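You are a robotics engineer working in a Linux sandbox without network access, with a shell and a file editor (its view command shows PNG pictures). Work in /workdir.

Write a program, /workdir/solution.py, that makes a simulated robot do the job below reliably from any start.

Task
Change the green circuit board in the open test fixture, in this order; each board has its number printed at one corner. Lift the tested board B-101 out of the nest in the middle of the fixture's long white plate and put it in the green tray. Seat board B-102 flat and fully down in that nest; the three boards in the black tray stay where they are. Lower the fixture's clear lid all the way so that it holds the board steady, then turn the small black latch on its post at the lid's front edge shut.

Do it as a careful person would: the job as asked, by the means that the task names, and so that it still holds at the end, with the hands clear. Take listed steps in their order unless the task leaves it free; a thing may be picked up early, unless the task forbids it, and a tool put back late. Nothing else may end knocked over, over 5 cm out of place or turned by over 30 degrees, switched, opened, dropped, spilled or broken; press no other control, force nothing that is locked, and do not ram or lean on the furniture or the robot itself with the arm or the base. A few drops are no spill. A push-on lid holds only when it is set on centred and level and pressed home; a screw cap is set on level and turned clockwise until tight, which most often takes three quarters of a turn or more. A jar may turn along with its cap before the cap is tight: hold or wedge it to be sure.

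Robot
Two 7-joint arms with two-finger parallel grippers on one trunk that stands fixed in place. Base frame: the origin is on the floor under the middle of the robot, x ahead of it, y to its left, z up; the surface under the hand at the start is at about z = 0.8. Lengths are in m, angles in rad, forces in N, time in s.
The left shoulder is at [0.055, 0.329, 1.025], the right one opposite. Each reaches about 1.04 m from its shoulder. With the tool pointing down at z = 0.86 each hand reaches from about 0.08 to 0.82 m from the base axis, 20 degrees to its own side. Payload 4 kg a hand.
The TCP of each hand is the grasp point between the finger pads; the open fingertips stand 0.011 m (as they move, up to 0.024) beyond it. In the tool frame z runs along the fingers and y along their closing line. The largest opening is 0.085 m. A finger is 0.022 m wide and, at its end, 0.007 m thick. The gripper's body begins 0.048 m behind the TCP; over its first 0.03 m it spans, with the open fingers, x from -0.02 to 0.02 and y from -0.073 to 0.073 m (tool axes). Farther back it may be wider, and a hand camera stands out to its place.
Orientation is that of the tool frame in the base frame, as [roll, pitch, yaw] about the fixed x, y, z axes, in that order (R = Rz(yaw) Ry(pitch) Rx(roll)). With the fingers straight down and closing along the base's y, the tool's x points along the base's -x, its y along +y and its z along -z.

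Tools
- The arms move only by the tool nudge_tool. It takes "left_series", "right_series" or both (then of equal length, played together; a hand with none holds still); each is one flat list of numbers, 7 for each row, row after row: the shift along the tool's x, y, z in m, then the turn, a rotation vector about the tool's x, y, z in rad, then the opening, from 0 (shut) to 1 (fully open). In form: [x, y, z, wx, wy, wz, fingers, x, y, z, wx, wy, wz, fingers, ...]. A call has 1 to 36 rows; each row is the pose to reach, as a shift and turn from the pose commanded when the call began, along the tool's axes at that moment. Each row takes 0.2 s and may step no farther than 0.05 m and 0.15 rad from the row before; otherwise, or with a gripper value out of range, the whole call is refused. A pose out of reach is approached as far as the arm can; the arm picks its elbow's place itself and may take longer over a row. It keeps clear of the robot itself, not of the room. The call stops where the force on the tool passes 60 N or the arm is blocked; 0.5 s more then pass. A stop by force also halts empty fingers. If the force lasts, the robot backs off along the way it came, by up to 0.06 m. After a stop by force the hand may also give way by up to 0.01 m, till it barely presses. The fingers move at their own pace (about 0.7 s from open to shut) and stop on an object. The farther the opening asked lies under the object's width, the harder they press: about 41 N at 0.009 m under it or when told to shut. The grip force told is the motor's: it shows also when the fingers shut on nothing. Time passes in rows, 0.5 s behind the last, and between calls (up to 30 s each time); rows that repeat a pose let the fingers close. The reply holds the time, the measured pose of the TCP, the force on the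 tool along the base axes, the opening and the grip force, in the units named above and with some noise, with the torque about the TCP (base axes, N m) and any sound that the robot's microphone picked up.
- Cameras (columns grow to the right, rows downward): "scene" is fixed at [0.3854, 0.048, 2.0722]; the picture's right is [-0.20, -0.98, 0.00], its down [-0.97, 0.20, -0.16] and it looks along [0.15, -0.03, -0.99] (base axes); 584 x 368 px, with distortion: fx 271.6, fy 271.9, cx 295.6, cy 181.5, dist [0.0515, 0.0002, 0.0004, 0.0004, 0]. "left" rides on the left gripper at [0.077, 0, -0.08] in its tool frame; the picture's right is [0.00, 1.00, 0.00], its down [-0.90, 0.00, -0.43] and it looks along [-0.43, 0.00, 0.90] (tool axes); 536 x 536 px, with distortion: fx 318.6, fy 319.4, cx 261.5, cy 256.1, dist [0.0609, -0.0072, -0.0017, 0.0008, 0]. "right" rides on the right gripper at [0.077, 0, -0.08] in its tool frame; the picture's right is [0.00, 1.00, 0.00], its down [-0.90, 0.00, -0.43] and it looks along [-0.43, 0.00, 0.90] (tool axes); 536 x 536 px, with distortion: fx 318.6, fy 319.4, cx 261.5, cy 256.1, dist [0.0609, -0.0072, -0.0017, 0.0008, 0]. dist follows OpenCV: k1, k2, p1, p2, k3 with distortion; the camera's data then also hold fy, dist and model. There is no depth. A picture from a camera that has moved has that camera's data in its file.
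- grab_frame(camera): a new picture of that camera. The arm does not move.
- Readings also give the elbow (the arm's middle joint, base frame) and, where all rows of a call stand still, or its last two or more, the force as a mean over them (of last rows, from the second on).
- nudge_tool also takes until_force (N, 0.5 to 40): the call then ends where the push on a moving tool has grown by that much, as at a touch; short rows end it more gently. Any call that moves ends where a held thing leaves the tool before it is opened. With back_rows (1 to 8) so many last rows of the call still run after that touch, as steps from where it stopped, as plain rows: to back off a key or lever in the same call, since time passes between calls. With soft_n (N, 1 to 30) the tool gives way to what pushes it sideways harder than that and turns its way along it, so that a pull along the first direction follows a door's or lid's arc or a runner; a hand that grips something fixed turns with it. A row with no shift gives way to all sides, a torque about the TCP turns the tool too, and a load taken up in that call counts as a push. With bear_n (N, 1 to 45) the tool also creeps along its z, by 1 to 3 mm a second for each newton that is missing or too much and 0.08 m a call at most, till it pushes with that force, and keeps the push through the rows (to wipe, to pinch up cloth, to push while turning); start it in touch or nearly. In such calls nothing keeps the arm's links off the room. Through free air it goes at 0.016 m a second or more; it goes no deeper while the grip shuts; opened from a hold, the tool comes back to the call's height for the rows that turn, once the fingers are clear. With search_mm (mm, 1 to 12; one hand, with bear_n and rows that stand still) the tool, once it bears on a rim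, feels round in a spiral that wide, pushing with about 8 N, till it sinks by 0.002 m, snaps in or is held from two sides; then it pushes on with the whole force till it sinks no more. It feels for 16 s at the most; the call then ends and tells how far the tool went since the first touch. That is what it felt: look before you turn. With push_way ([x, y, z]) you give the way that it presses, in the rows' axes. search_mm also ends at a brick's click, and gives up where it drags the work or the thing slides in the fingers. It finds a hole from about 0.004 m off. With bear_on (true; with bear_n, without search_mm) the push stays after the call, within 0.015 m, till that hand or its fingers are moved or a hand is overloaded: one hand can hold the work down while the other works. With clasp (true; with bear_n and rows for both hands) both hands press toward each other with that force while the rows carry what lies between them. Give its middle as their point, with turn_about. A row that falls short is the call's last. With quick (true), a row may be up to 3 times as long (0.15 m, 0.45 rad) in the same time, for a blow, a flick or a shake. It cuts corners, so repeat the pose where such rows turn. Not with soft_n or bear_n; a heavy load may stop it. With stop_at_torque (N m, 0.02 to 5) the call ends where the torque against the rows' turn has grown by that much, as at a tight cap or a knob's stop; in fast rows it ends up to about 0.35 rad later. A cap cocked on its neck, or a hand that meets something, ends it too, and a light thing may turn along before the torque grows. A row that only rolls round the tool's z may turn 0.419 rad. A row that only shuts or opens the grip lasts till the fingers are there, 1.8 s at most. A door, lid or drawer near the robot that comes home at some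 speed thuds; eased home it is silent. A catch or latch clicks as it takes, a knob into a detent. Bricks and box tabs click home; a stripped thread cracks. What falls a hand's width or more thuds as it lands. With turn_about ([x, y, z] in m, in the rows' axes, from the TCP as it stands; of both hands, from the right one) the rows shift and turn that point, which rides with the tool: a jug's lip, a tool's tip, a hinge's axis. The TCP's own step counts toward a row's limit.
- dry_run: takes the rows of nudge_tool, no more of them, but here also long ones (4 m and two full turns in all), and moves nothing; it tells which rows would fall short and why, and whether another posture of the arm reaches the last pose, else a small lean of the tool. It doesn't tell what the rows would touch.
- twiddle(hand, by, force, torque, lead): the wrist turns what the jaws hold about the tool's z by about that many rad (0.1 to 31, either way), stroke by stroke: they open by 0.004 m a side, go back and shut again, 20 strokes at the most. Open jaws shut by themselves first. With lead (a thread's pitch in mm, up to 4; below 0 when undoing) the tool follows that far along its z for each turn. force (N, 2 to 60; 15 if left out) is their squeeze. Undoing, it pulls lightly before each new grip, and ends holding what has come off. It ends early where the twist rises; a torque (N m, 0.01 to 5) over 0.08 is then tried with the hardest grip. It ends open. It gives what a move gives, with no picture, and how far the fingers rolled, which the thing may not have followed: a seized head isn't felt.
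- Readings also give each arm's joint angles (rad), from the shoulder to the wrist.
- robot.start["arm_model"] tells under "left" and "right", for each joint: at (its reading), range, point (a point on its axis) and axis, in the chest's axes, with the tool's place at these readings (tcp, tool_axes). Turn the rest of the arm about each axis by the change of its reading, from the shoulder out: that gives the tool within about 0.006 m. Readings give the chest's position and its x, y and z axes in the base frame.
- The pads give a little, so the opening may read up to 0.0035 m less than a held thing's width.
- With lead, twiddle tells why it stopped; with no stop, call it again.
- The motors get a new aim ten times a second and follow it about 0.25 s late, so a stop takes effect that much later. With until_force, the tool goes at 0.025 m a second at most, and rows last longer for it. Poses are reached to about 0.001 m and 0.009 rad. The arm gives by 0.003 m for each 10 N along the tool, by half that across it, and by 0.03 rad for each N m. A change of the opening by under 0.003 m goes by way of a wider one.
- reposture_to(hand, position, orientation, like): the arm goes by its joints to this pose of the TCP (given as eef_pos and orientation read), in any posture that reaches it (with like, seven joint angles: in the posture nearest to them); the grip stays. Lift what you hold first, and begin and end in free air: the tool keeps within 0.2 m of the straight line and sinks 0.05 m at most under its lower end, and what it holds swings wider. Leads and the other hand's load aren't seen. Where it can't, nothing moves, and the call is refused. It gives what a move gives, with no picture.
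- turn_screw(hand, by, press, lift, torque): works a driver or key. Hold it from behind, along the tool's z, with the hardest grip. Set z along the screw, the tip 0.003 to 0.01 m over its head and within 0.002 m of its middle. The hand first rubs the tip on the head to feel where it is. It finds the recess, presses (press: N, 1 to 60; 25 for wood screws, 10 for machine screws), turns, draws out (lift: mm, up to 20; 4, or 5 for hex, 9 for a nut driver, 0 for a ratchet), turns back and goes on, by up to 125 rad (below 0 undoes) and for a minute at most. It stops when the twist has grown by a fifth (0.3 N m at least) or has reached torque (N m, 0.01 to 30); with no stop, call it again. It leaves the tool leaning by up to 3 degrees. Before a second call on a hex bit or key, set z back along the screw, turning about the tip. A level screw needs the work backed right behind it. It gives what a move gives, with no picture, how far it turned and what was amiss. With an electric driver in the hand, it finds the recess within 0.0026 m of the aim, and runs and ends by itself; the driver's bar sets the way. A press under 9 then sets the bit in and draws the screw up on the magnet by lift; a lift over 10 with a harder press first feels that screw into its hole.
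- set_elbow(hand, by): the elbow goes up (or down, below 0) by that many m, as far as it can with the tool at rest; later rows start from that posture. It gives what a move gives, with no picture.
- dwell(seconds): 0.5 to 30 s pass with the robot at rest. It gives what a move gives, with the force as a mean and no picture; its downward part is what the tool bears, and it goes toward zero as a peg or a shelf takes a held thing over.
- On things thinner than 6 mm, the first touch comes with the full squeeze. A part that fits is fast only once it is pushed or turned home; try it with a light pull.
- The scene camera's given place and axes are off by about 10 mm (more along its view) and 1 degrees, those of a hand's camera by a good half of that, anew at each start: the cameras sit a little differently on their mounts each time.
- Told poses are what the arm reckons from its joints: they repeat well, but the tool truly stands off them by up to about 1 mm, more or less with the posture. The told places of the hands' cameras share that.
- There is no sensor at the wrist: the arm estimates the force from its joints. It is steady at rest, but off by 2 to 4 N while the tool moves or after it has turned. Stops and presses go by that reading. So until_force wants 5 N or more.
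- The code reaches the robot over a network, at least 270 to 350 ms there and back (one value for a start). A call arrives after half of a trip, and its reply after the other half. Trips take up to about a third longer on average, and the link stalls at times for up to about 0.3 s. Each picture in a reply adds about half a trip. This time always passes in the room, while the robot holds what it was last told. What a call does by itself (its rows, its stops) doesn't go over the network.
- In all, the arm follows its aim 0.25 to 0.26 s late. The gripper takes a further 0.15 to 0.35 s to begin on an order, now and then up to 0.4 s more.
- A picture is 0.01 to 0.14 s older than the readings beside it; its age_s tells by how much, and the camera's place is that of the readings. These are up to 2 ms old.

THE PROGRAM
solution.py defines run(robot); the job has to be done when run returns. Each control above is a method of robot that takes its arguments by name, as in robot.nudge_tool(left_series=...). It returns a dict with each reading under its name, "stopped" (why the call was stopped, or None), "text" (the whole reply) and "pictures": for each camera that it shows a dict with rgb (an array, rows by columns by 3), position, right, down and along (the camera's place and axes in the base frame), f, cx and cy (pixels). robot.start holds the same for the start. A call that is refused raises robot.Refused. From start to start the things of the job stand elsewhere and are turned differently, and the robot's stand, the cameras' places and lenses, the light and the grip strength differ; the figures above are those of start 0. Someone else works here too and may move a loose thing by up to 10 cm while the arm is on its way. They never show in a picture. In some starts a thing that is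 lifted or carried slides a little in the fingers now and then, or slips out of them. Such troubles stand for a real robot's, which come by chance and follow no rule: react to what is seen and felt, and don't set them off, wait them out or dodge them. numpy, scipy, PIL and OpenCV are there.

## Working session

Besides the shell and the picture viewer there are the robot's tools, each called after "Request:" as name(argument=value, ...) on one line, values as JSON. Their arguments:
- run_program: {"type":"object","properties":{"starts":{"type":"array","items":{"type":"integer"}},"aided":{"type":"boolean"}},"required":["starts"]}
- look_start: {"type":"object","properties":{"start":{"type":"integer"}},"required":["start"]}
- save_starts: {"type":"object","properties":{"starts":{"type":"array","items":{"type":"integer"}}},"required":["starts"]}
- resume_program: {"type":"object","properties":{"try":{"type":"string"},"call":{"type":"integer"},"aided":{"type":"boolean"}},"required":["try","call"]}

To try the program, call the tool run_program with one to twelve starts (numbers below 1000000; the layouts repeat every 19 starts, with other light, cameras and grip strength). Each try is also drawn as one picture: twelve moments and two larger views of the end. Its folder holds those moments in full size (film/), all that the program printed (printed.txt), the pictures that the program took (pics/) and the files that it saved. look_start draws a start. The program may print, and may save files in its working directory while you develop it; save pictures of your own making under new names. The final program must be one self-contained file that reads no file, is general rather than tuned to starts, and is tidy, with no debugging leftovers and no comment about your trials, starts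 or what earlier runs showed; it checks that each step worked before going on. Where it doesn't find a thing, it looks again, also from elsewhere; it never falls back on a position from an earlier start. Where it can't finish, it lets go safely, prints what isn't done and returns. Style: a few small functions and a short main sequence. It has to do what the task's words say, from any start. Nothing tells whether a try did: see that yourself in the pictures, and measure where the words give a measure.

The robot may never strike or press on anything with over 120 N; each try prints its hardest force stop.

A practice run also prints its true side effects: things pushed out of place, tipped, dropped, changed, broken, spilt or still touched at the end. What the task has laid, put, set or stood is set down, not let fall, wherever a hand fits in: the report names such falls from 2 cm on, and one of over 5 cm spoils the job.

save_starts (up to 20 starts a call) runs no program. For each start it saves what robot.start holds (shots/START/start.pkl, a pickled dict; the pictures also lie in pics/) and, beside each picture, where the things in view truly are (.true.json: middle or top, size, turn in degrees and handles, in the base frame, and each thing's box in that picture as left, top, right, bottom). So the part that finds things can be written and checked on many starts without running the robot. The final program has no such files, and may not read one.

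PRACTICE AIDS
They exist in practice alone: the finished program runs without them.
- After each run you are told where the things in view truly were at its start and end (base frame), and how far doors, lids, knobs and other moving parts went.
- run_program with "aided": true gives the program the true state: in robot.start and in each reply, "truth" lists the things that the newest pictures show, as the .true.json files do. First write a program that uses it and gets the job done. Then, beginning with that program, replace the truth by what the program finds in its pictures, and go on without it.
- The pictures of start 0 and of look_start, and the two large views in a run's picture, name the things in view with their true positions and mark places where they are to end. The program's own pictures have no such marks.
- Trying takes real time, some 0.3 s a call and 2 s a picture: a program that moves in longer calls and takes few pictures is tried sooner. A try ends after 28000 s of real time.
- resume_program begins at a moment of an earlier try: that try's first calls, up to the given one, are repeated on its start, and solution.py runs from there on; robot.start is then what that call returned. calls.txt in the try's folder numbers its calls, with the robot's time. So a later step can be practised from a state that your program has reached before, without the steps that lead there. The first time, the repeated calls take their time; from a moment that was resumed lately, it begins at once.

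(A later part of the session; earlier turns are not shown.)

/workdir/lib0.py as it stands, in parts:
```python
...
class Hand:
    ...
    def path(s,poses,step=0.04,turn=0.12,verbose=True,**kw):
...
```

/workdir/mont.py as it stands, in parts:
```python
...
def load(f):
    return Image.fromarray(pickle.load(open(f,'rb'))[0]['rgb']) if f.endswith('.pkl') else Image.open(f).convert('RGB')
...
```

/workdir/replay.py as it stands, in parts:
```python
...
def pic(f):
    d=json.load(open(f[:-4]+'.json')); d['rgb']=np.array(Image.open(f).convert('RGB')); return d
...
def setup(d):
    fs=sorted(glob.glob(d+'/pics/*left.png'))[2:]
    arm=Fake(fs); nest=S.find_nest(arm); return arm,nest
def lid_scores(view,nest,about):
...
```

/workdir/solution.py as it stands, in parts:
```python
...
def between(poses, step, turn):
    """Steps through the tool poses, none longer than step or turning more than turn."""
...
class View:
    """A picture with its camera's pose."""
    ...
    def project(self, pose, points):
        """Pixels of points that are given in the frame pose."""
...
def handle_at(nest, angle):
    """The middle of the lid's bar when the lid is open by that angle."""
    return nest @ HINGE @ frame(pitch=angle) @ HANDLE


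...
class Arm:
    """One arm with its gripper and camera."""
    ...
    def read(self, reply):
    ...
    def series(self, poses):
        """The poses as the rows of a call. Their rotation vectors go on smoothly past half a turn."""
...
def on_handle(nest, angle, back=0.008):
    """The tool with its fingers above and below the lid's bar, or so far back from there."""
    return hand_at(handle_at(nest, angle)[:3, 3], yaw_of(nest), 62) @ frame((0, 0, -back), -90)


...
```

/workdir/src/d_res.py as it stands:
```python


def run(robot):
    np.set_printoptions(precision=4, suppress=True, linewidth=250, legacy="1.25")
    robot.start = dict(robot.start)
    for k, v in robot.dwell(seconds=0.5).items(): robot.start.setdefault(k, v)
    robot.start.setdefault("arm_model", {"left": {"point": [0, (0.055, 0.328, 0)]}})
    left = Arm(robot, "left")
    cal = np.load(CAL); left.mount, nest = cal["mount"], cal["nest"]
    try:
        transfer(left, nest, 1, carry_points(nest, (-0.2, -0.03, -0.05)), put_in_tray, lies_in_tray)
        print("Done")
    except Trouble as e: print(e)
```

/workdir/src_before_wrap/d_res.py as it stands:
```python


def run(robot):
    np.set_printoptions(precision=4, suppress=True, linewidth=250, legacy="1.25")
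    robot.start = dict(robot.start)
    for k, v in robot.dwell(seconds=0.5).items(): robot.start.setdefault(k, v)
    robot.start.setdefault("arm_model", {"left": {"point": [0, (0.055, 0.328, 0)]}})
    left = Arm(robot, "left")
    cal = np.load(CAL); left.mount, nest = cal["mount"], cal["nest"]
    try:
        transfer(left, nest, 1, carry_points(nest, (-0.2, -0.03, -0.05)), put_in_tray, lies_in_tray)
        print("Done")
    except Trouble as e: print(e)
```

Request:
run_program(starts=[41,40,48,43,39,1,16,7], aided=true)

```text
start 41: the program ran to its end; ended at 98 s after 55 calls; force stops 0; side effects: none; picture: runs/028_start41/film.png
truly, at the start (base frame, m): circuit board middle [0.742, 0.177, 0.909], turned 90.0 degrees; green tray top [0.309, -0.003, 0.803], turned -55.0 degrees; circuit board middle [0.271, 0.18, 0.809], turned -150.0 degrees; board nest top [0.742, 0.177, 0.9], turned 90.0 degrees; acrylic fixture lid middle [0.889, 0.169, 1.099], turned to 72.0 degrees (shut 0.0, open 72.0); lid latch middle [0.627, 0.034, 0.936], turned to 90.0 degrees (shut 0.0, open 90.0); module cover middle [0.548, 0.349, 0.979], turned 90.0 degrees; electronics module middle [0.54, 0.349, 0.971], turned 90.0 degrees; circuit board middle [0.474, -0.385, 0.813], turned 87.0 degrees; board tray middle [0.52, -0.445, 0.811], turned 90.0 degrees; module cover middle [0.52, 0.485, 0.818], turned 93.0 degrees; circuit board middle [0.567, -0.385, 0.813], turned 93.0 degrees; grey case cover middle [0.5, -0.185, 0.806], turned 94.0 degrees; electronics module middle [0.512, 0.485, 0.81], turned 93.0 degrees; module cover middle [0.505, 0.135, 0.818], turned 86.0 degrees; programming plug middle [0.45, 0.595, 0.847], turned 90.0 degrees
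truly, at the end (base frame, m): circuit board middle [0.742, 0.177, 0.909], turned 90.0 degrees; green tray top [0.309, -0.003, 0.803], turned -55.0 degrees; circuit board middle [0.271, 0.18, 0.809], turned -150.0 degrees; board nest top [0.742, 0.177, 0.9], turned 90.0 degrees; acrylic fixture lid middle [0.751, 0.169, 0.931], turned to -0.0 degrees (shut 0.0, open 72.0); lid latch middle [0.627, 0.034, 0.936], turned to 90.0 degrees (shut 0.0, open 90.0); sprung pressure fingers middle [0.741, 0.167, 0.919], slid to 0.0014 (shut 0.0, open 0.003); white nest plate middle [0.742, 0.163, 0.9], turned 90.0 degrees; module cover middle [0.505, 0.135, 0.818], turned 86.0 degrees; electronics module middle [0.497, 0.136, 0.81], turned 86.0 degrees; tray-side clamp arm middle [0.76, -0.094, 0.915], turned to 0.0 degrees (shut 0.0, open 90.0); tray-side clamp lever middle [0.76, -0.115, 0.955], turned to -0.0 degrees (shut 0.0, open 58.0); module cover middle [0.548, 0.349, 0.979], turned 90.0 degrees; air cylinder barrel middle [0.854, 0.173, 0.95], turned to 0.0 degrees (shut 0.0, open -40.0); electronics module middle [0.54, 0.349, 0.971], turned 90.0 degrees; grey module case middle [0.497, -0.07, 0.807], turned 90.0 degrees
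truly, parts that move: acrylic fixture lid turns from 0 (shut) to 72 (open) degrees: 72 at the start, -0 to 72 on the way, -0 at the end; lid latch turns from 0 (shut) to 90 (open) degrees: 90 at the start, 90 to 90 on the way, 90 at the end; tray-side clamp lever turns from 0 (shut) to 58 (open) degrees: -0 at the start, -0 to -0 on the way, -0 at the end; sprung pressure fingers slides from 0 (shut) to 3 (open) mm: -0 at the start, -0 to 1.4 on the way, 1.4 at the end; tray-side clamp arm turns from 0 (shut) to 90 (open) degrees: 0 at the start, 0 to 0 on the way, 0 at the end; console-side clamp arm turns from 0 (shut) to 90 (open) degrees: 0 at the start, 0 to 0 on the way, 0 at the end; console-side clamp lever turns from 0 (shut) to 58 (open) degrees: -0 at the start, -0 to -0 on the way, -0 at the end; air cylinder barrel turns from 0 (shut) to -40 (open) degrees: -34.5 at the start, -34.5 to 0 on the way, 0 at the end
72.0 0.0096 [-0.     -0.      0.0015] [ 0.0013 -0.     -0.0007]

start 40: the program ran to its end; ended at 98 s after 55 calls; force stops 0; side effects: none; picture: runs/028_start40/film.png
truly, at the start (base frame, m): circuit board middle [0.792, 0.127, 0.909], turned 90.0 degrees; green tray top [0.322, -0.326, 0.803], turned 97.0 degrees; circuit board middle [0.376, 0.106, 0.809], turned -8.0 degrees; board nest top [0.792, 0.127, 0.9], turned 90.0 degrees; acrylic fixture lid middle [0.939, 0.119, 1.099], turned to 72.0 degrees (shut 0.0, open 72.0); lid latch middle [0.677, -0.016, 0.936], turned to 90.0 degrees (shut 0.0, open 90.0); module cover middle [0.598, 0.299, 0.979], turned 90.0 degrees; electronics module middle [0.59, 0.299, 0.971], turned 90.0 degrees; pass tray middle [0.322, -0.326, 0.811], turned 97.0 degrees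; circuit board middle [0.524, -0.435, 0.813], turned 87.0 degrees; programming plug middle [0.5, 0.545, 0.847], turned 90.0 degrees; module cover middle [0.57, 0.435, 0.818], turned 93.0 degrees; grey case cover middle [0.55, -0.235, 0.806], turned 94.0 degrees; electronics module middle [0.562, 0.435, 0.81], turned 93.0 degrees; board tray middle [0.57, -0.495, 0.811], turned 90.0 degrees; circuit board middle [0.617, -0.435, 0.813], turned 93.0 degrees
truly, at the end (base frame, m): circuit board middle [0.792, 0.127, 0.909], turned 90.0 degrees; green tray top [0.322, -0.326, 0.803], turned 97.0 degrees; circuit board middle [0.376, 0.106, 0.809], turned -8.0 degrees; board nest top [0.792, 0.127, 0.9], turned 90.0 degrees; acrylic fixture lid middle [0.801, 0.119, 0.931], turned to -0.0 degrees (shut 0.0, open 72.0); lid latch middle [0.677, -0.016, 0.936], turned to 90.0 degrees (shut 0.0, open 90.0); sprung pressure fingers middle [0.791, 0.117, 0.919], slid to 0.0014 (shut 0.0, open 0.003); white nest plate middle [0.792, 0.113, 0.9], turned 90.0 degrees; module cover middle [0.555, 0.085, 0.818], turned 86.0 degrees; electronics module middle [0.547, 0.086, 0.81], turned 86.0 degrees; tray-side clamp arm middle [0.81, -0.144, 0.915], turned to 0.0 degrees (shut 0.0, open 90.0); tray-side clamp lever middle [0.81, -0.165, 0.955], turned to -0.0 degrees (shut 0.0, open 58.0); module cover middle [0.598, 0.299, 0.979], turned 90.0 degrees; air cylinder barrel middle [0.904, 0.123, 0.95], turned to 0.0 degrees (shut 0.0, open -40.0); electronics module middle [0.59, 0.299, 0.971], turned 90.0 degrees; grey module case middle [0.547, -0.12, 0.807], turned 90.0 degrees
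truly, parts that move: acrylic fixture lid turns from 0 (shut) to 72 (open) degrees: 72 at the start, -0 to 72 on the way, -0 at the end; lid latch turns from 0 (shut) to 90 (open) degrees: 90 at the start, 90 to 90 on the way, 90 at the end; tray-side clamp lever turns from 0 (shut) to 58 (open) degrees: -0 at the start, -0 to -0 on the way, -0 at the end; sprung pressure fingers slides from 0 (shut) to 3 (open) mm: -0 at the start, -0 to 1.4 on the way, 1.4 at the end; console-side clamp arm turns from 0 (shut) to 90 (open) degrees: 0 at the start, 0 to 0 on the way, 0 at the end; console-side clamp lever turns from 0 (shut) to 58 (open) degrees: -0 at the start, -0 to -0 on the way, -0 at the end; tray-side clamp arm turns from 0 (shut) to 90 (open) degrees: 0 at the start, 0 to 0 on the way, 0 at the end; air cylinder barrel turns from 0 (shut) to -40 (open) degrees: -34.5 at the start, -34.5 to 0 on the way, 0 at the end
72.0 0.0097 [-0.0003 -0.0002 -0.0004] [-0.0005 -0.0003  0.    ]

start 48: the program ran to its end; ended at 106 s after 55 calls; force stops 0; side effects: none; picture: runs/028_start48/film.png
truly, at the start (base frame, m): circuit board middle [0.742, 0.077, 0.909], turned 90.0 degrees; green tray top [0.3, -0.3, 0.803], turned 28.0 degrees; circuit board middle [0.33, 0.087, 0.809], turned 107.0 degrees; board nest top [0.742, 0.077, 0.9], turned 90.0 degrees; acrylic fixture lid middle [0.889, 0.069, 1.099], turned to 72.0 degrees (shut 0.0, open 72.0); lid latch middle [0.627, -0.066, 0.936], turned to 90.0 degrees (shut 0.0, open 90.0); module cover middle [0.548, 0.249, 0.979], turned 90.0 degrees; electronics module middle [0.54, 0.249, 0.971], turned 90.0 degrees; pass tray middle [0.3, -0.3, 0.811], turned 28.0 degrees; programming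 plug middle [0.45, 0.495, 0.847], turned 90.0 degrees; module cover middle [0.52, 0.385, 0.818], turned 93.0 degrees; grey case cover middle [0.5, -0.285, 0.806], turned 94.0 degrees; electronics module middle [0.512, 0.385, 0.81], turned 93.0 degrees; circuit board middle [0.474, -0.485, 0.813], turned 87.0 degrees; flash button middle [0.452, 0.548, 0.835], slid to -0.0 (shut 0.0, open 0.004); programming lead middle [0.572, 0.423, 0.813]
truly, at the end (base frame, m): circuit board middle [0.742, 0.077, 0.909], turned 90.0 degrees; green tray top [0.3, -0.3, 0.803], turned 28.0 degrees; circuit board middle [0.33, 0.087, 0.809], turned 107.0 degrees; board nest top [0.742, 0.077, 0.9], turned 90.0 degrees; acrylic fixture lid middle [0.751, 0.069, 0.931], turned to -0.0 degrees (shut 0.0, open 72.0); lid latch middle [0.627, -0.066, 0.936], turned to 90.0 degrees (shut 0.0, open 90.0); sprung pressure fingers middle [0.741, 0.067, 0.919], slid to 0.0014 (shut 0.0, open 0.003); white nest plate middle [0.742, 0.063, 0.9], turned 90.0 degrees; module cover middle [0.505, 0.035, 0.818], turned 86.0 degrees; electronics module middle [0.497, 0.036, 0.81], turned 86.0 degrees; tray-side clamp arm middle [0.76, -0.194, 0.915], turned to 0.0 degrees (shut 0.0, open 90.0); tray-side clamp lever middle [0.76, -0.215, 0.955], turned to -0.0 degrees (shut 0.0, open 58.0); module cover middle [0.548, 0.249, 0.979], turned 90.0 degrees; air cylinder barrel middle [0.854, 0.073, 0.95], turned to 0.0 degrees (shut 0.0, open -40.0); electronics module middle [0.54, 0.249, 0.971], turned 90.0 degrees; grey module case middle [0.497, -0.17, 0.807], turned 90.0 degrees
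truly, parts that move: acrylic fixture lid turns from 0 (shut) to 72 (open) degrees: 72 at the start, -0 to 72 on the way, -0 at the end; lid latch turns from 0 (shut) to 90 (open) degrees: 90 at the start, 90 to 90 on the way, 90 at the end; flash button slides from 0 (shut) to 4 (open) mm: -0 at the start, -0 to -0 on the way, -0 at the end; tray-side clamp lever turns from 0 (shut) to 58 (open) degrees: -0 at the start, -0 to -0 on the way, -0 at the end; tray-side clamp arm turns from 0 (shut) to 90 (open) degrees: 0 at the start, 0 to 0 on the way, 0 at the end; sprung pressure fingers slides from 0 (shut) to 3 (open) mm: -0 at the start, -0 to 1.4 on the way, 1.4 at the end; console-side clamp lever turns from 0 (shut) to 58 (open) degrees: -0 at the start, -0 to -0 on the way, -0 at the end; console-side clamp arm turns from 0 (shut) to 90 (open) degrees: 0 at the start, 0 to 0 on the way, 0 at the end
71.25 0.0096 [-0.0004  0.0012  0.    ] [ 0.0006 -0.0004  0.0011]

start 43: the program ran to its end; ended at 97 s after 55 calls; force stops 0; side effects: none; picture: runs/028_start43/film.png
truly, at the start (base frame, m): circuit board middle [0.742, 0.227, 0.909], turned 90.0 degrees; green tray top [0.223, -0.248, 0.803], turned 4.0 degrees; circuit board middle [0.325, 0.238, 0.809], turned -27.0 degrees; board nest top [0.742, 0.227, 0.9], turned 90.0 degrees; acrylic fixture lid middle [0.889, 0.219, 1.099], turned to 72.0 degrees (shut 0.0, open 72.0); lid latch middle [0.627, 0.084, 0.936], turned to 90.0 degrees (shut 0.0, open 90.0); module cover middle [0.548, 0.399, 0.979], turned 90.0 degrees; electronics module middle [0.54, 0.399, 0.971], turned 90.0 degrees; circuit board middle [0.474, -0.335, 0.813], turned 87.0 degrees; board tray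 middle [0.52, -0.395, 0.811], turned 90.0 degrees; module cover middle [0.505, 0.185, 0.818], turned 86.0 degrees; pass tray middle [0.223, -0.248, 0.811], turned 4.0 degrees; circuit board middle [0.567, -0.335, 0.813], turned 93.0 degrees; electronics module middle [0.497, 0.186, 0.81], turned 86.0 degrees; circuit board middle [0.566, -0.454, 0.813], turned 89.0 degrees; module cover middle [0.52, 0.535, 0.818], turned 93.0 degrees
truly, at the end (base frame, m): circuit board middle [0.742, 0.227, 0.909], turned 90.0 degrees; green tray top [0.223, -0.248, 0.803], turned 4.0 degrees; circuit board middle [0.325, 0.238, 0.809], turned -27.0 degrees; board nest top [0.742, 0.227, 0.9], turned 90.0 degrees; acrylic fixture lid middle [0.751, 0.219, 0.931], turned to -0.0 degrees (shut 0.0, open 72.0); lid latch middle [0.627, 0.084, 0.936], turned to 90.0 degrees (shut 0.0, open 90.0); sprung pressure fingers middle [0.741, 0.217, 0.919], slid to 0.0014 (shut 0.0, open 0.003); white nest plate middle [0.742, 0.213, 0.9], turned 90.0 degrees; module cover middle [0.505, 0.185, 0.818], turned 86.0 degrees; electronics module middle [0.497, 0.186, 0.81], turned 86.0 degrees; tray-side clamp arm middle [0.76, -0.044, 0.915], turned to 0.0 degrees (shut 0.0, open 90.0); tray-side clamp lever middle [0.76, -0.065, 0.955], turned to -0.0 degrees (shut 0.0, open 58.0); air cylinder barrel middle [0.854, 0.223, 0.95], turned to 0.0 degrees (shut 0.0, open -40.0); module cover middle [0.548, 0.399, 0.979], turned 90.0 degrees; electronics module middle [0.54, 0.399, 0.971], turned 90.0 degrees; grey module case middle [0.497, -0.02, 0.807], turned 90.0 degrees
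truly, parts that move: acrylic fixture lid turns from 0 (shut) to 72 (open) degrees: 72 at the start, -0 to 72 on the way, -0 at the end; lid latch turns from 0 (shut) to 90 (open) degrees: 90 at the start, 90 to 90 on the way, 90 at the end; tray-side clamp lever turns from 0 (shut) to 58 (open) degrees: -0 at the start, -0 to -0 on the way, -0 at the end; sprung pressure fingers slides from 0 (shut) to 3 (open) mm: -0 at the start, -0 to 1.4 on the way, 1.4 at the end; tray-side clamp arm turns from 0 (shut) to 90 (open) degrees: 0 at the start, 0 to 0 on the way, 0 at the end; console-side clamp arm turns from 0 (shut) to 90 (open) degrees: 0 at the start, 0 to 0 on the way, 0 at the end; console-side clamp lever turns from 0 (shut) to 58 (open) degrees: -0 at the start, -0 to -0 on the way, -0 at the end; air cylinder barrel turns from 0 (shut) to -40 (open) degrees: -34.5 at the start, -34.5 to 0 on the way, 0 at the end
72.0 0.0096 [0.0001 0.0005 0.0008] [0.001  0.0001 0.0001]

start 39: the program ran to its end; ended at 110 s after 55 calls; force stops 0; side effects: none; picture: runs/028_start39/film.png
truly, at the start (base frame, m): circuit board middle [0.742, 0.127, 0.909], turned 90.0 degrees; green tray top [0.299, -0.193, 0.803], turned 73.0 degrees; circuit board middle [0.329, 0.108, 0.809], turned -17.0 degrees; board nest top [0.742, 0.127, 0.9], turned 90.0 degrees; acrylic fixture lid middle [0.889, 0.119, 1.099], turned to 72.0 degrees (shut 0.0, open 72.0); lid latch middle [0.627, -0.016, 0.936], turned to 90.0 degrees (shut 0.0, open 90.0); module cover middle [0.548, 0.299, 0.979], turned 90.0 degrees; electronics module middle [0.54, 0.299, 0.971], turned 90.0 degrees; circuit board middle [0.474, -0.435, 0.813], turned 87.0 degrees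; module cover middle [0.52, 0.435, 0.818], turned 93.0 degrees; grey case cover middle [0.5, -0.235, 0.806], turned 94.0 degrees; programming plug middle [0.45, 0.545, 0.847], turned 90.0 degrees; pass tray middle [0.299, -0.193, 0.811], turned 73.0 degrees; electronics module middle [0.512, 0.435, 0.81], turned 93.0 degrees; circuit board middle [0.567, -0.435, 0.813], turned 93.0 degrees; board tray middle [0.52, -0.495, 0.811], turned 90.0 degrees
truly, at the end (base frame, m): circuit board middle [0.742, 0.127, 0.909], turned 90.0 degrees; green tray top [0.299, -0.193, 0.803], turned 73.0 degrees; circuit board middle [0.329, 0.108, 0.809], turned -17.0 degrees; board nest top [0.742, 0.127, 0.9], turned 90.0 degrees; acrylic fixture lid middle [0.751, 0.119, 0.931], turned to -0.0 degrees (shut 0.0, open 72.0); lid latch middle [0.627, -0.016, 0.936], turned to 90.0 degrees (shut 0.0, open 90.0); sprung pressure fingers middle [0.741, 0.117, 0.919], slid to 0.0014 (shut 0.0, open 0.003); white nest plate middle [0.742, 0.113, 0.9], turned 90.0 degrees; module cover middle [0.505, 0.085, 0.818], turned 86.0 degrees; electronics module middle [0.497, 0.086, 0.81], turned 86.0 degrees; tray-side clamp arm middle [0.76, -0.144, 0.915], turned to 0.0 degrees (shut 0.0, open 90.0); tray-side clamp lever middle [0.76, -0.165, 0.955], turned to -0.0 degrees (shut 0.0, open 58.0); air cylinder barrel middle [0.854, 0.123, 0.95], turned to 0.0 degrees (shut 0.0, open -40.0); module cover middle [0.548, 0.299, 0.979], turned 90.0 degrees; electronics module middle [0.54, 0.299, 0.971], turned 90.0 degrees; grey module case middle [0.497, -0.12, 0.807], turned 90.0 degrees
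truly, parts that move: acrylic fixture lid turns from 0 (shut) to 72 (open) degrees: 72 at the start, 0 to 72 on the way, -0 at the end; lid latch turns from 0 (shut) to 90 (open) degrees: 90 at the start, 90 to 90 on the way, 90 at the end; tray-side clamp lever turns from 0 (shut) to 58 (open) degrees: -0 at the start, -0 to -0 on the way, -0 at the end; tray-side clamp arm turns from 0 (shut) to 90 (open) degrees: 0 at the start, 0 to 0 on the way, 0 at the end; sprung pressure fingers slides from 0 (shut) to 3 (open) mm: -0 at the start, -0 to 1.4 on the way, 1.4 at the end; console-side clamp lever turns from 0 (shut) to 58 (open) degrees: -0 at the start, -0 to -0 on the way, -0 at the end; console-side clamp arm turns from 0 (shut) to 90 (open) degrees: 0 at the start, 0 to 0 on the way, 0 at the end; air cylinder barrel turns from 0 (shut) to -40 (open) degrees: -34.5 at the start, -34.5 to -0 on the way, 0 at the end
71.75 0.0096 [ 0.0015 -0.0001  0.001 ] [ 0.0009  0.0015 -0.0005]

start 1: the program ran to its end; ended at 106 s after 55 calls; force stops 0; side effects: none; picture: runs/028_start1/film.png
truly, at the start (base frame, m): circuit board middle [0.742, 0.127, 0.909], turned 90.0 degrees; green tray top [0.299, -0.193, 0.803], turned 73.0 degrees; circuit board middle [0.329, 0.108, 0.809], turned -17.0 degrees; board nest top [0.742, 0.127, 0.9], turned 90.0 degrees; acrylic fixture lid middle [0.889, 0.119, 1.099], turned to 72.0 degrees (shut 0.0, open 72.0); lid latch middle [0.627, -0.016, 0.936], turned to 90.0 degrees (shut 0.0, open 90.0); module cover middle [0.548, 0.299, 0.979], turned 90.0 degrees; electronics module middle [0.54, 0.299, 0.971], turned 90.0 degrees; circuit board middle [0.474, -0.435, 0.813], turned 87.0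 degrees; module cover middle [0.52, 0.435, 0.818], turned 93.0 degrees; grey case cover middle [0.5, -0.235, 0.806], turned 94.0 degrees; programming plug middle [0.45, 0.545, 0.847], turned 90.0 degrees; pass tray middle [0.299, -0.193, 0.811], turned 73.0 degrees; electronics module middle [0.512, 0.435, 0.81], turned 93.0 degrees; circuit board middle [0.567, -0.435, 0.813], turned 93.0 degrees; board tray middle [0.52, -0.495, 0.811], turned 90.0 degrees
truly, at the end (base frame, m): circuit board middle [0.742, 0.127, 0.909], turned 90.0 degrees; green tray top [0.299, -0.193, 0.803], turned 73.0 degrees; circuit board middle [0.329, 0.108, 0.809], turned -17.0 degrees; board nest top [0.742, 0.127, 0.9], turned 90.0 degrees; acrylic fixture lid middle [0.751, 0.119, 0.931], turned to -0.0 degrees (shut 0.0, open 72.0); lid latch middle [0.627, -0.016, 0.936], turned to 90.0 degrees (shut 0.0, open 90.0); sprung pressure fingers middle [0.741, 0.117, 0.919], slid to 0.0014 (shut 0.0, open 0.003); white nest plate middle [0.742, 0.113, 0.9], turned 90.0 degrees; module cover middle [0.505, 0.085, 0.818], turned 86.0 degrees; electronics module middle [0.497, 0.086, 0.81], turned 86.0 degrees; tray-side clamp arm middle [0.76, -0.144, 0.915], turned to 0.0 degrees (shut 0.0, open 90.0); tray-side clamp lever middle [0.76, -0.165, 0.955], turned to -0.0 degrees (shut 0.0, open 58.0); air cylinder barrel middle [0.854, 0.123, 0.95], turned to 0.0 degrees (shut 0.0, open -40.0); module cover middle [0.548, 0.299, 0.979], turned 90.0 degrees; electronics module middle [0.54, 0.299, 0.971], turned 90.0 degrees; grey module case middle [0.497, -0.12, 0.807], turned 90.0 degrees
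truly, parts that move: acrylic fixture lid turns from 0 (shut) to 72 (open) degrees: 72 at the start, -0 to 72 on the way, -0 at the end; lid latch turns from 0 (shut) to 90 (open) degrees: 90 at the start, 90 to 90 on the way, 90 at the end; tray-side clamp lever turns from 0 (shut) to 58 (open) degrees: -0 at the start, -0 to -0 on the way, -0 at the end; tray-side clamp arm turns from 0 (shut) to 90 (open) degrees: 0 at the start, 0 to 0 on the way, 0 at the end; sprung pressure fingers slides from 0 (shut) to 3 (open) mm: -0 at the start, -0 to 1.4 on the way, 1.4 at the end; console-side clamp lever turns from 0 (shut) to 58 (open) degrees: -0 at the start, -0 to -0 on the way, -0 at the end; console-side clamp arm turns from 0 (shut) to 90 (open) degrees: 0 at the start, 0 to 0 on the way, 0 at the end; air cylinder barrel turns from 0 (shut) to -40 (open) degrees: -34.5 at the start, -34.5 to 0 on the way, 0 at the end
71.75 0.0096 [-0.0004  0.0003  0.0004] [ 0.0004 -0.0004  0.0001]

start 16: the program ran to its end; ended at 105 s after 54 calls; force stops 0; side effects: none; picture: runs/028_start16/film.png
truly, at the start (base frame, m): circuit board middle [0.742, 0.127, 0.909], turned 90.0 degrees; green tray top [0.284, -0.087, 0.803], turned -128.0 degrees; circuit board middle [0.363, 0.098, 0.809], turned 165.0 degrees; board nest top [0.742, 0.127, 0.9], turned 90.0 degrees; acrylic fixture lid middle [0.889, 0.119, 1.099], turned to 72.0 degrees (shut 0.0, open 72.0); lid latch middle [0.627, -0.016, 0.936], turned to 90.0 degrees (shut 0.0, open 90.0); module cover middle [0.548, 0.299, 0.979], turned 90.0 degrees; electronics module middle [0.54, 0.299, 0.971], turned 90.0 degrees; circuit board middle [0.474, -0.435, 0.813], turned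 87.0 degrees; module cover middle [0.52, 0.435, 0.818], turned 93.0 degrees; grey case cover middle [0.5, -0.235, 0.806], turned 94.0 degrees; programming plug middle [0.45, 0.545, 0.847], turned 90.0 degrees; electronics module middle [0.512, 0.435, 0.81], turned 93.0 degrees; circuit board middle [0.567, -0.435, 0.813], turned 93.0 degrees; board tray middle [0.52, -0.495, 0.811], turned 90.0 degrees; programming lead middle [0.572, 0.473, 0.813]
truly, at the end (base frame, m): circuit board middle [0.742, 0.127, 0.909], turned 90.0 degrees; green tray top [0.284, -0.087, 0.803], turned -128.0 degrees; circuit board middle [0.363, 0.098, 0.809], turned 165.0 degrees; board nest top [0.742, 0.127, 0.9], turned 90.0 degrees; acrylic fixture lid middle [0.751, 0.119, 0.931], turned to -0.0 degrees (shut 0.0, open 72.0); lid latch middle [0.627, -0.016, 0.936], turned to 90.0 degrees (shut 0.0, open 90.0); sprung pressure fingers middle [0.741, 0.117, 0.919], slid to 0.0014 (shut 0.0, open 0.003); white nest plate middle [0.742, 0.113, 0.9], turned 90.0 degrees; module cover middle [0.505, 0.085, 0.818], turned 86.0 degrees; electronics module middle [0.497, 0.086, 0.81], turned 86.0 degrees; tray-side clamp arm middle [0.76, -0.144, 0.915], turned to 0.0 degrees (shut 0.0, open 90.0); tray-side clamp lever middle [0.76, -0.165, 0.955], turned to -0.0 degrees (shut 0.0, open 58.0); air cylinder barrel middle [0.854, 0.123, 0.95], turned to 0.0 degrees (shut 0.0, open -40.0); module cover middle [0.548, 0.299, 0.979], turned 90.0 degrees; electronics module middle [0.54, 0.299, 0.971], turned 90.0 degrees; grey module case middle [0.497, -0.12, 0.807], turned 90.0 degrees
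truly, parts that move: acrylic fixture lid turns from 0 (shut) to 72 (open) degrees: 72 at the start, 0 to 72 on the way, -0 at the end; lid latch turns from 0 (shut) to 90 (open) degrees: 90 at the start, 90 to 90 on the way, 90 at the end; tray-side clamp lever turns from 0 (shut) to 58 (open) degrees: -0 at the start, -0 to -0 on the way, -0 at the end; tray-side clamp arm turns from 0 (shut) to 90 (open) degrees: 0 at the start, 0 to 0 on the way, 0 at the end; sprung pressure fingers slides from 0 (shut) to 3 (open) mm: -0 at the start, -0 to 1.4 on the way, 1.4 at the end; console-side clamp lever turns from 0 (shut) to 58 (open) degrees: -0 at the start, -0 to -0 on the way, -0 at the end; console-side clamp arm turns from 0 (shut) to 90 (open) degrees: 0 at the start, 0 to 0 on the way, 0 at the end; air cylinder barrel turns from 0 (shut) to -40 (open) degrees: -34.5 at the start, -34.5 to -0 on the way, 0 at the end
71.75 0.0096 [-0.0012  0.239  -0.0103] [ 0.1031 -0.0012  0.2159]

start 7: the program ran to its end; ended at 104 s after 55 calls; force stops 0; side effects: none; picture: runs/028_start7/film.png
truly, at the start (base frame, m): circuit board middle [0.742, 0.127, 0.909], turned 90.0 degrees; green tray top [0.289, -0.247, 0.803], turned -85.0 degrees; circuit board middle [0.246, 0.099, 0.809], turned 85.0 degrees; board nest top [0.742, 0.127, 0.9], turned 90.0 degrees; acrylic fixture lid middle [0.889, 0.119, 1.099], turned to 72.0 degrees (shut 0.0, open 72.0); lid latch middle [0.627, -0.016, 0.936], turned to 90.0 degrees (shut 0.0, open 90.0); module cover middle [0.548, 0.299, 0.979], turned 90.0 degrees; electronics module middle [0.54, 0.299, 0.971], turned 90.0 degrees; pass tray middle [0.289, -0.247, 0.811], turned -85.0 degrees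; circuit board middle [0.474, -0.435, 0.813], turned 87.0 degrees; module cover middle [0.52, 0.435, 0.818], turned 93.0 degrees; grey case cover middle [0.5, -0.235, 0.806], turned 94.0 degrees; programming plug middle [0.45, 0.545, 0.847], turned 90.0 degrees; electronics module middle [0.512, 0.435, 0.81], turned 93.0 degrees; circuit board middle [0.567, -0.435, 0.813], turned 93.0 degrees; board tray middle [0.52, -0.495, 0.811], turned 90.0 degrees
truly, at the end (base frame, m): circuit board middle [0.742, 0.127, 0.909], turned 90.0 degrees; green tray top [0.289, -0.247, 0.803], turned -85.0 degrees; circuit board middle [0.246, 0.099, 0.809], turned 85.0 degrees; board nest top [0.742, 0.127, 0.9], turned 90.0 degrees; acrylic fixture lid middle [0.751, 0.119, 0.931], turned to -0.0 degrees (shut 0.0, open 72.0); lid latch middle [0.627, -0.016, 0.936], turned to 90.0 degrees (shut 0.0, open 90.0); sprung pressure fingers middle [0.741, 0.117, 0.919], slid to 0.0014 (shut 0.0, open 0.003); white nest plate middle [0.742, 0.113, 0.9], turned 90.0 degrees; module cover middle [0.505, 0.085, 0.818], turned 86.0 degrees; electronics module middle [0.497, 0.086, 0.81], turned 86.0 degrees; tray-side clamp arm middle [0.76, -0.144, 0.915], turned to 0.0 degrees (shut 0.0, open 90.0); tray-side clamp lever middle [0.76, -0.165, 0.955], turned to -0.0 degrees (shut 0.0, open 58.0); air cylinder barrel middle [0.854, 0.123, 0.95], turned to 0.0 degrees (shut 0.0, open -40.0); module cover middle [0.548, 0.299, 0.979], turned 90.0 degrees; electronics module middle [0.54, 0.299, 0.971], turned 90.0 degrees; grey module case middle [0.497, -0.12, 0.807], turned 90.0 degrees
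truly, parts that move: acrylic fixture lid turns from 0 (shut) to 72 (open) degrees: 72 at the start, 0 to 72 on the way, -0 at the end; lid latch turns from 0 (shut) to 90 (open) degrees: 90 at the start, 90 to 90 on the way, 90 at the end; tray-side clamp lever turns from 0 (shut) to 58 (open) degrees: -0 at the start, -0 to -0 on the way, -0 at the end; tray-side clamp arm turns from 0 (shut) to 90 (open) degrees: 0 at the start, 0 to 0 on the way, 0 at the end; sprung pressure fingers slides from 0 (shut) to 3 (open) mm: -0 at the start, -0 to 1.4 on the way, 1.4 at the end; console-side clamp lever turns from 0 (shut) to 58 (open) degrees: -0 at the start, -0 to -0 on the way, -0 at the end; console-side clamp arm turns from 0 (shut) to 90 (open) degrees: 0 at the start, 0 to 0 on the way, 0 at the end; air cylinder barrel turns from 0 (shut) to -40 (open) degrees: -34.5 at the start, -34.5 to 0 on the way, 0 at the end
72.0 0.0096 [-0.0008  0.0004  0.0004] [ 0.0005 -0.0008  0.0002]
```

```bash
cd /workdir && cp final_027.py solution.py && sed -n '28,56p' runs/028_start16/calls.txt | tr '\n' ';'; echo; sed -n '28,56p' runs/028_start1/calls.txt | tr '\n' ';'; cat > lideval.py <<'EOF'
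import pickle,glob,sys,numpy as np, solution as S
from replay import lid_scores
from PIL import Image
for f in sorted(glob.glob('runs/028_start*/lid.pkl')):
    nest,mount,data=pickle.load(open(f,'rb'))
    out=[]
    for about,true,ok,p in data:
        v=S.View(p,mount); sc=lid_scores(v,nest,0 if about=='top' else about); b=max(sc,key=sc.get)
        far=max([x for k,x in sc.items() if abs(k-true)>1.5])
        out.append(f"{about}/{true}{'' if ok else '!'}: {b:g} {sc[b]:.2f} ({far:.2f})")
    print(f.split('/')[1][9:],' | '.join(out))
ims=[]
for s in (16,41):
    nest,mount,data=pickle.load(open(f'runs/028_start{s}/lid.pkl','rb'))
    ims+= [Image.fromarray(np.uint8(d[3]['rgb'])).resize((300,300)) for d in data[:10]]
m=Image.new('RGB',(1500,1200))
for k,i in enumerate(ims): m.paste(i,((k%5)*300,(k//5)*300))
m.save('/tmp/lid.png')
EOF
echo; python lideval.py
```

```text
28 57.7 s grab_frame;29 59.4 s nudge_tool;30 59.7 s grab_frame;31 61.4 s nudge_tool;32 61.8 s grab_frame;33 63.4 s nudge_tool;34 63.8 s grab_frame;35 65.9 s nudge_tool;36 68.4 s nudge_tool;37 70.6 s nudge_tool;38 73.5 s nudge_tool;39 75.9 s nudge_tool;40 77.2 s nudge_tool;41 80.3 s nudge_tool;42 80.6 s grab_frame;43 83.2 s nudge_tool;44 83.5 s grab_frame;45 85.3 s nudge_tool;46 85.7 s grab_frame;47 87.4 s nudge_tool;48 87.8 s grab_frame;49 90.3 s nudge_tool;50 90.6 s grab_frame;51 93.1 s nudge_tool;52 102.4 s reposture_to;53 104.0 s nudge_tool;54 104.4 s grab_frame;
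28 59.5 s grab_frame;29 61.2 s nudge_tool;30 61.5 s grab_frame;31 63.1 s nudge_tool;32 63.4 s grab_frame;33 65.1 s nudge_tool;34 65.5 s grab_frame;35 67.6 s nudge_tool;36 70.1 s nudge_tool;37 71.7 s nudge_tool;38 77.2 s nudge_tool;39 80.6 s nudge_tool;40 82.4 s nudge_tool;41 83.6 s nudge_tool;42 86.1 s nudge_tool;43 86.5 s grab_frame;44 88.0 s nudge_tool;45 88.4 s grab_frame;46 90.7 s nudge_tool;47 91.0 s grab_frame;48 92.6 s nudge_tool;49 92.9 s grab_frame;50 94.6 s nudge_tool;51 94.9 s grab_frame;52 97.4 s nudge_tool;53 103.5 s reposture_to;54 105.1 s nudge_tool;55 105.4 s grab_frame;
1 0/72: -0.75 0.74 (0.74) | 20/72: 7.5 0.70 (0.70) | 40/72: 35.75 0.59 (0.59) | 55/72: 63 0.64 (0.64) | 70/72: 71.75 0.92 (0.79) | 0/0: -0.25 0.93 (0.83) | 20/0: 7.5 0.69 (0.69) | 40/0: 27.25 0.65 (0.65) | 55/0: 52.5 0.46 (0.46) | 70/0: 62.75 0.61 (0.61) | top/0: 0.25 0.74 (0.62)
16 0/72: 11.75 0.73 (0.73) | 20/72: 29.75 0.68 (0.68) | 40/72: 41.25 0.57 (0.57) | 55/72: 63.75 0.70 (0.70) | 70/72: 71.75 0.90 (0.72) | 0/0: -0.25 0.91 (0.82) | 20/0: 18.25 0.75 (0.75) | 40/0: 28.75 0.75 (0.75) | 55/0: 54.75 0.45 (0.45) | 70/0: 66.25 0.60 (0.60) | top/0: 0.25 0.82 (0.67)
39 0/72: 0.5 0.76 (0.76) | 20/72: 5.75 0.69 (0.69) | 40/72: 41 0.62 (0.62) | 55/72: 63.5 0.74 (0.74) | 70/72: 71.75 0.88 (0.73) | 0/0: 5 0.91 (0.91) | 20/0: 19.5 0.76 (0.76) | 40/0: 25.25 0.68 (0.68) | 55/0: 46.25 0.58 (0.58) | 70/0: 65 0.65 (0.65) | top/0: -0.5 0.70 (0.67)
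40 0/72: 11.5 0.71 (0.71) | 20/72: 29.25 0.65 (0.65) | 40/72: 39.75 0.52 (0.52) | 55/72: 54 0.70 (0.70) | 70/72: 72 0.98 (0.70) | 0/0: -0.25 0.89 (0.86) | 20/0: 16.5 0.77 (0.77) | 40/0: 27.25 0.67 (0.67) | 55/0: 54 0.43 (0.43) | 70/0: 64.25 0.61 (0.61) | top/0: 1.25 0.82 (0.76)
41 0/72: 0.25 0.69 (0.69) | 20/72: 7.75 0.64 (0.64) | 40/72: 42.25 0.52 (0.52) | 55/72: 63.5 0.64 (0.64) | 70/72: 72 0.93 (0.68) | 0/0: -0.25 0.79 (0.73) | 20/0: 8 0.68 (0.68) | 40/0: 27.75 0.63 (0.63) | 55/0: 53.25 0.44 (0.44) | 70/0: 63.5 0.57 (0.57) | top/0: 0 0.65 (0.57)
43 0/72: -0.5 0.71 (0.71) | 20/72: 5.75 0.67 (0.67) | 40/72: 42 0.53 (0.53) | 55/72: 63.5 0.69 (0.69) | 70/72: 72 0.93 (0.68) | 0/0: 0 0.92 (0.83) | 20/0: 17.25 0.76 (0.76) | 40/0: 26.25 0.65 (0.65) | 55/0: 52.75 0.52 (0.52) | 70/0: 63.25 0.62 (0.62) | top/0: 0.25 0.79 (0.55)
48 0/72: -0.75 0.68 (0.68) | 20/72: 5.5 0.66 (0.66) | 40/72: 42 0.54 (0.54) | 55/72: 63 0.67 (0.67) | 70/72: 71.25 0.92 (0.74) | 0/0: 0.5 0.90 (0.86) | 20/0: 19.25 0.81 (0.81) | 40/0: 27.75 0.71 (0.71) | 55/0: 53 0.46 (0.46) | 70/0: 63.25 0.61 (0.61) | top/0: 0.25 0.79 (0.65)
7 0/72: 0.75 0.69 (0.69) | 20/72: 29.25 0.64 (0.64) | 40/72: 40.75 0.57 (0.57) | 55/72: 53.25 0.64 (0.64) | 70/72: 72 0.96 (0.69) | 0/0: 0 0.88 (0.82) | 20/0: 19.5 0.79 (0.79) | 40/0: 26.75 0.70 (0.70) | 55/0: 53.25 0.46 (0.46) | 70/0: 63.75 0.61 (0.61) | top/0: -1.5 0.84 (0.81)
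```

View /tmp/lid.png

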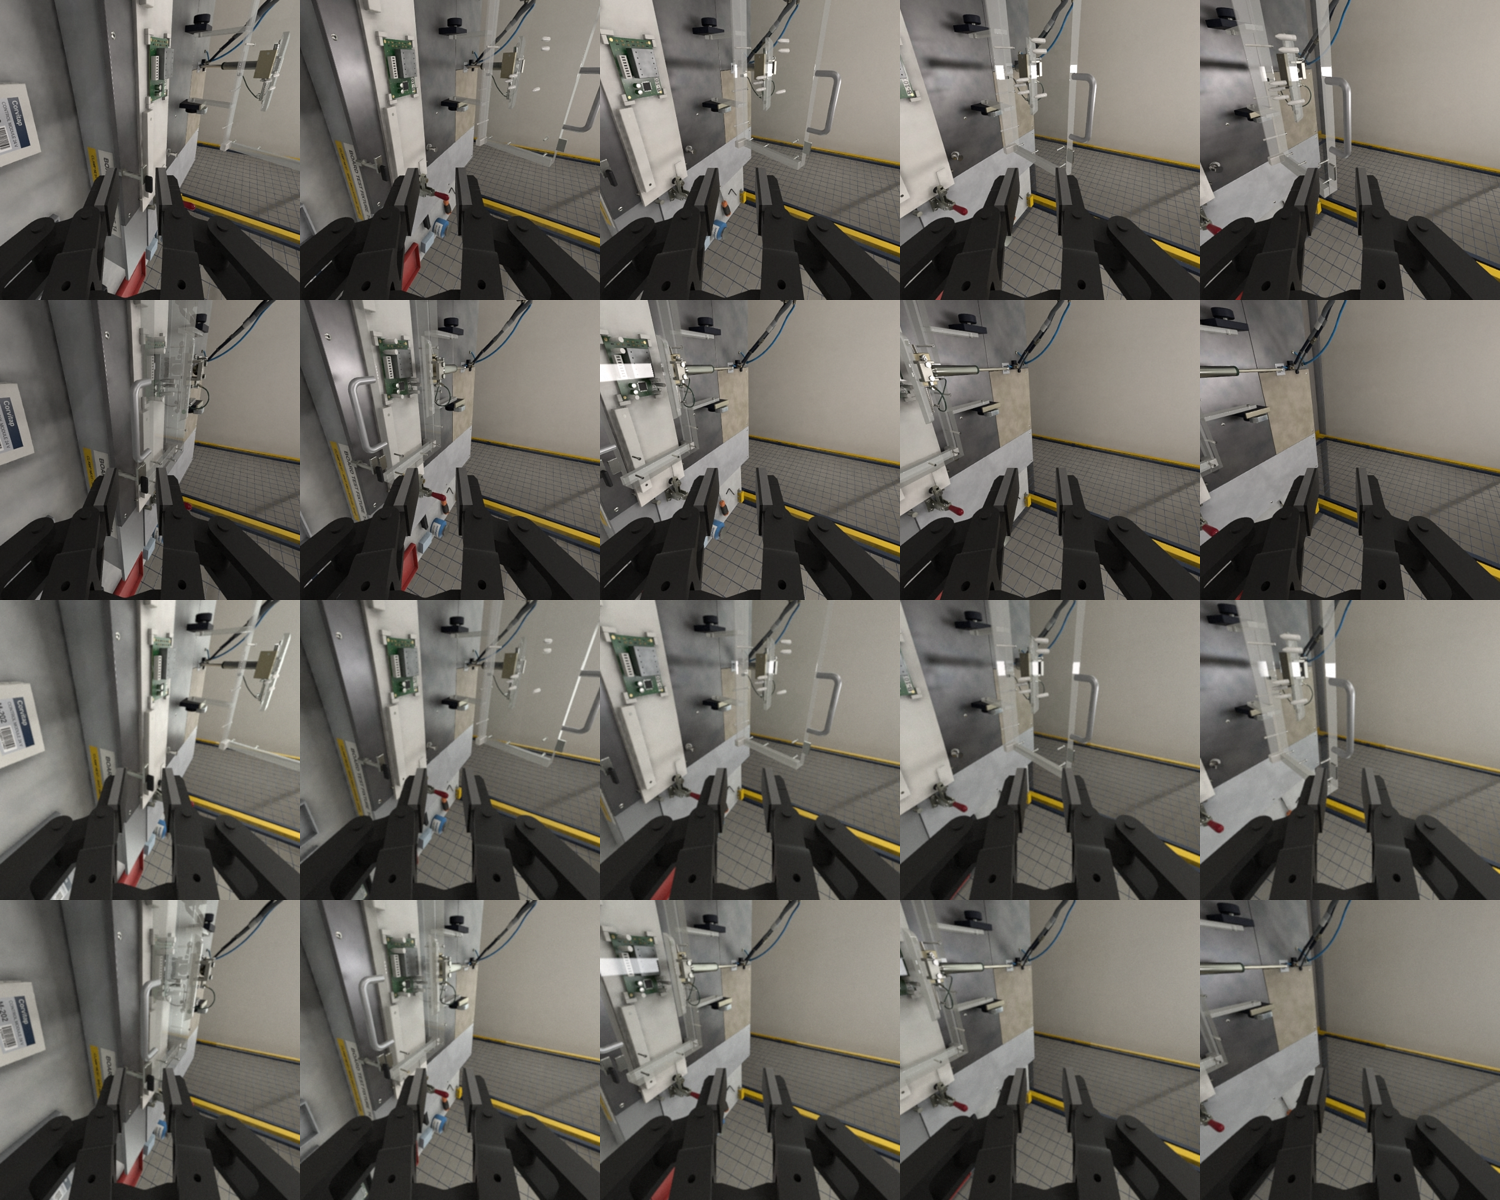

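```bash
cd /workdir && cat res.sh; cat > lideval2.py <<'EOF'
import pickle,glob,sys,os,numpy as np, solution as S, cv2
from scipy import ndimage
from numpy.linalg import inv,norm
from replay import setup,pic
def cases():
    if os.path.exists('lidcases.pkl'): return pickle.load(open('lidcases.pkl','rb'))
    C=[]
    for f in sorted(glob.glob('runs/028_start*/lid.pkl')):
        nest,mount,data=pickle.load(open(f,'rb'))
        for about,true,ok,p in data: C.append((f.split('/')[1],about,true,nest,mount,p))
    for d in sorted(glob.glob('runs/02[57]_start*')):
        try: arm,nest=setup(d)
        except Exception as e: print(d,e); continue
        fs=sorted(glob.glob(d+'/pics/*left.png'))
        P=[pic(f) for f in fs[-8:]]
        side=[k for k,p in enumerate(P) if abs(p['right'][2])>0.7]
        if not side: continue
        C.append((d[5:],70,72,nest,arm.mount,P[side[0]]))
        C.append((d[5:],'top',0,nest,arm.mount,P[side[0]+1]))
        C.append((d[5:],'top',0,nest,arm.mount,P[-1]))
    pickle.dump(C,open('lidcases.pkl','wb')); return C
if __name__=='__main__':
    C=cases(); print(len(C))
    from PIL import Image
    ims=[]
    for name,about,true,nest,mount,p in C:
        if name in('028_start41','028_start39') and (about,true) in((70,72),(0,0),('top',0)):
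            v=S.View(p,mount); h=S.handle_at(nest,true)
            c=v.project(h,np.zeros(3)); K=4
            x0,y0=int(c[0])-110,int(c[1])-110
            im=cv2.resize(np.uint8(p['rgb'])[y0:y0+220,x0:x0+220],None,fx=K,fy=K,interpolation=cv2.INTER_CUBIC)
            pts=[(0,y,0) for y in np.linspace(-0.038,0.038,8)]+[(x,y,0) for x in np.linspace(0.012,0.03,4) for y in(-0.05,0.05)]
            for u in v.project(h,np.array(pts)): cv2.circle(im,(int((u[0]-x0+.5)*K),int((u[1]-y0+.5)*K)),3,(255,0,0),-1)
            ims.append(im)
    Image.fromarray(np.vstack([np.hstack(ims[:3]),np.hstack(ims[3:])])).resize((1650,1100)).save('/tmp/lid.png')
EOF
python lideval2.py; cat > /tmp/tail16.py <<'EOF'


def run(robot):
    import pickle
    nest, mount, _ = pickle.load(open("/workdir/runs/028_start16/lid.pkl", "rb"))
    arm = Arm.__new__(Arm)
    arm.robot, arm.side, arm.held, arm.opening = robot, "left", None, 0.007
    arm.read(robot.start)
    print(robot.start["text"][:900])
    arm.aim = on_handle(nest, 71.75)
    arc = [on_handle(nest, a) for a in np.linspace(71.75, 4, 24)[1:]]
    reply = robot.nudge_tool(**arm.series(between([arm.aim, *arc], 0.04, 7)))
    print(reply["stopped"]); print(reply["text"][:1200])
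EOF
cat final_027.py /tmp/tail16.py > solution.py
```

```text
#!/bin/bash
# res.sh RUNFOLDER : resume harness with that run's calibration inlined
cd /workdir; ./build.sh; python - "$1" <<'P'
import sys,numpy as np
c=np.load(f'runs/{sys.argv[1]}/cal.npz')
s=open('src/d_res.py').read().replace("np.load(CAL)","dict(mount=np.array(%r), nest=np.array(%r))"%(c['mount'].tolist(),c['nest'].tolist()))
open('solution.py','a').write(s)
P
151
```

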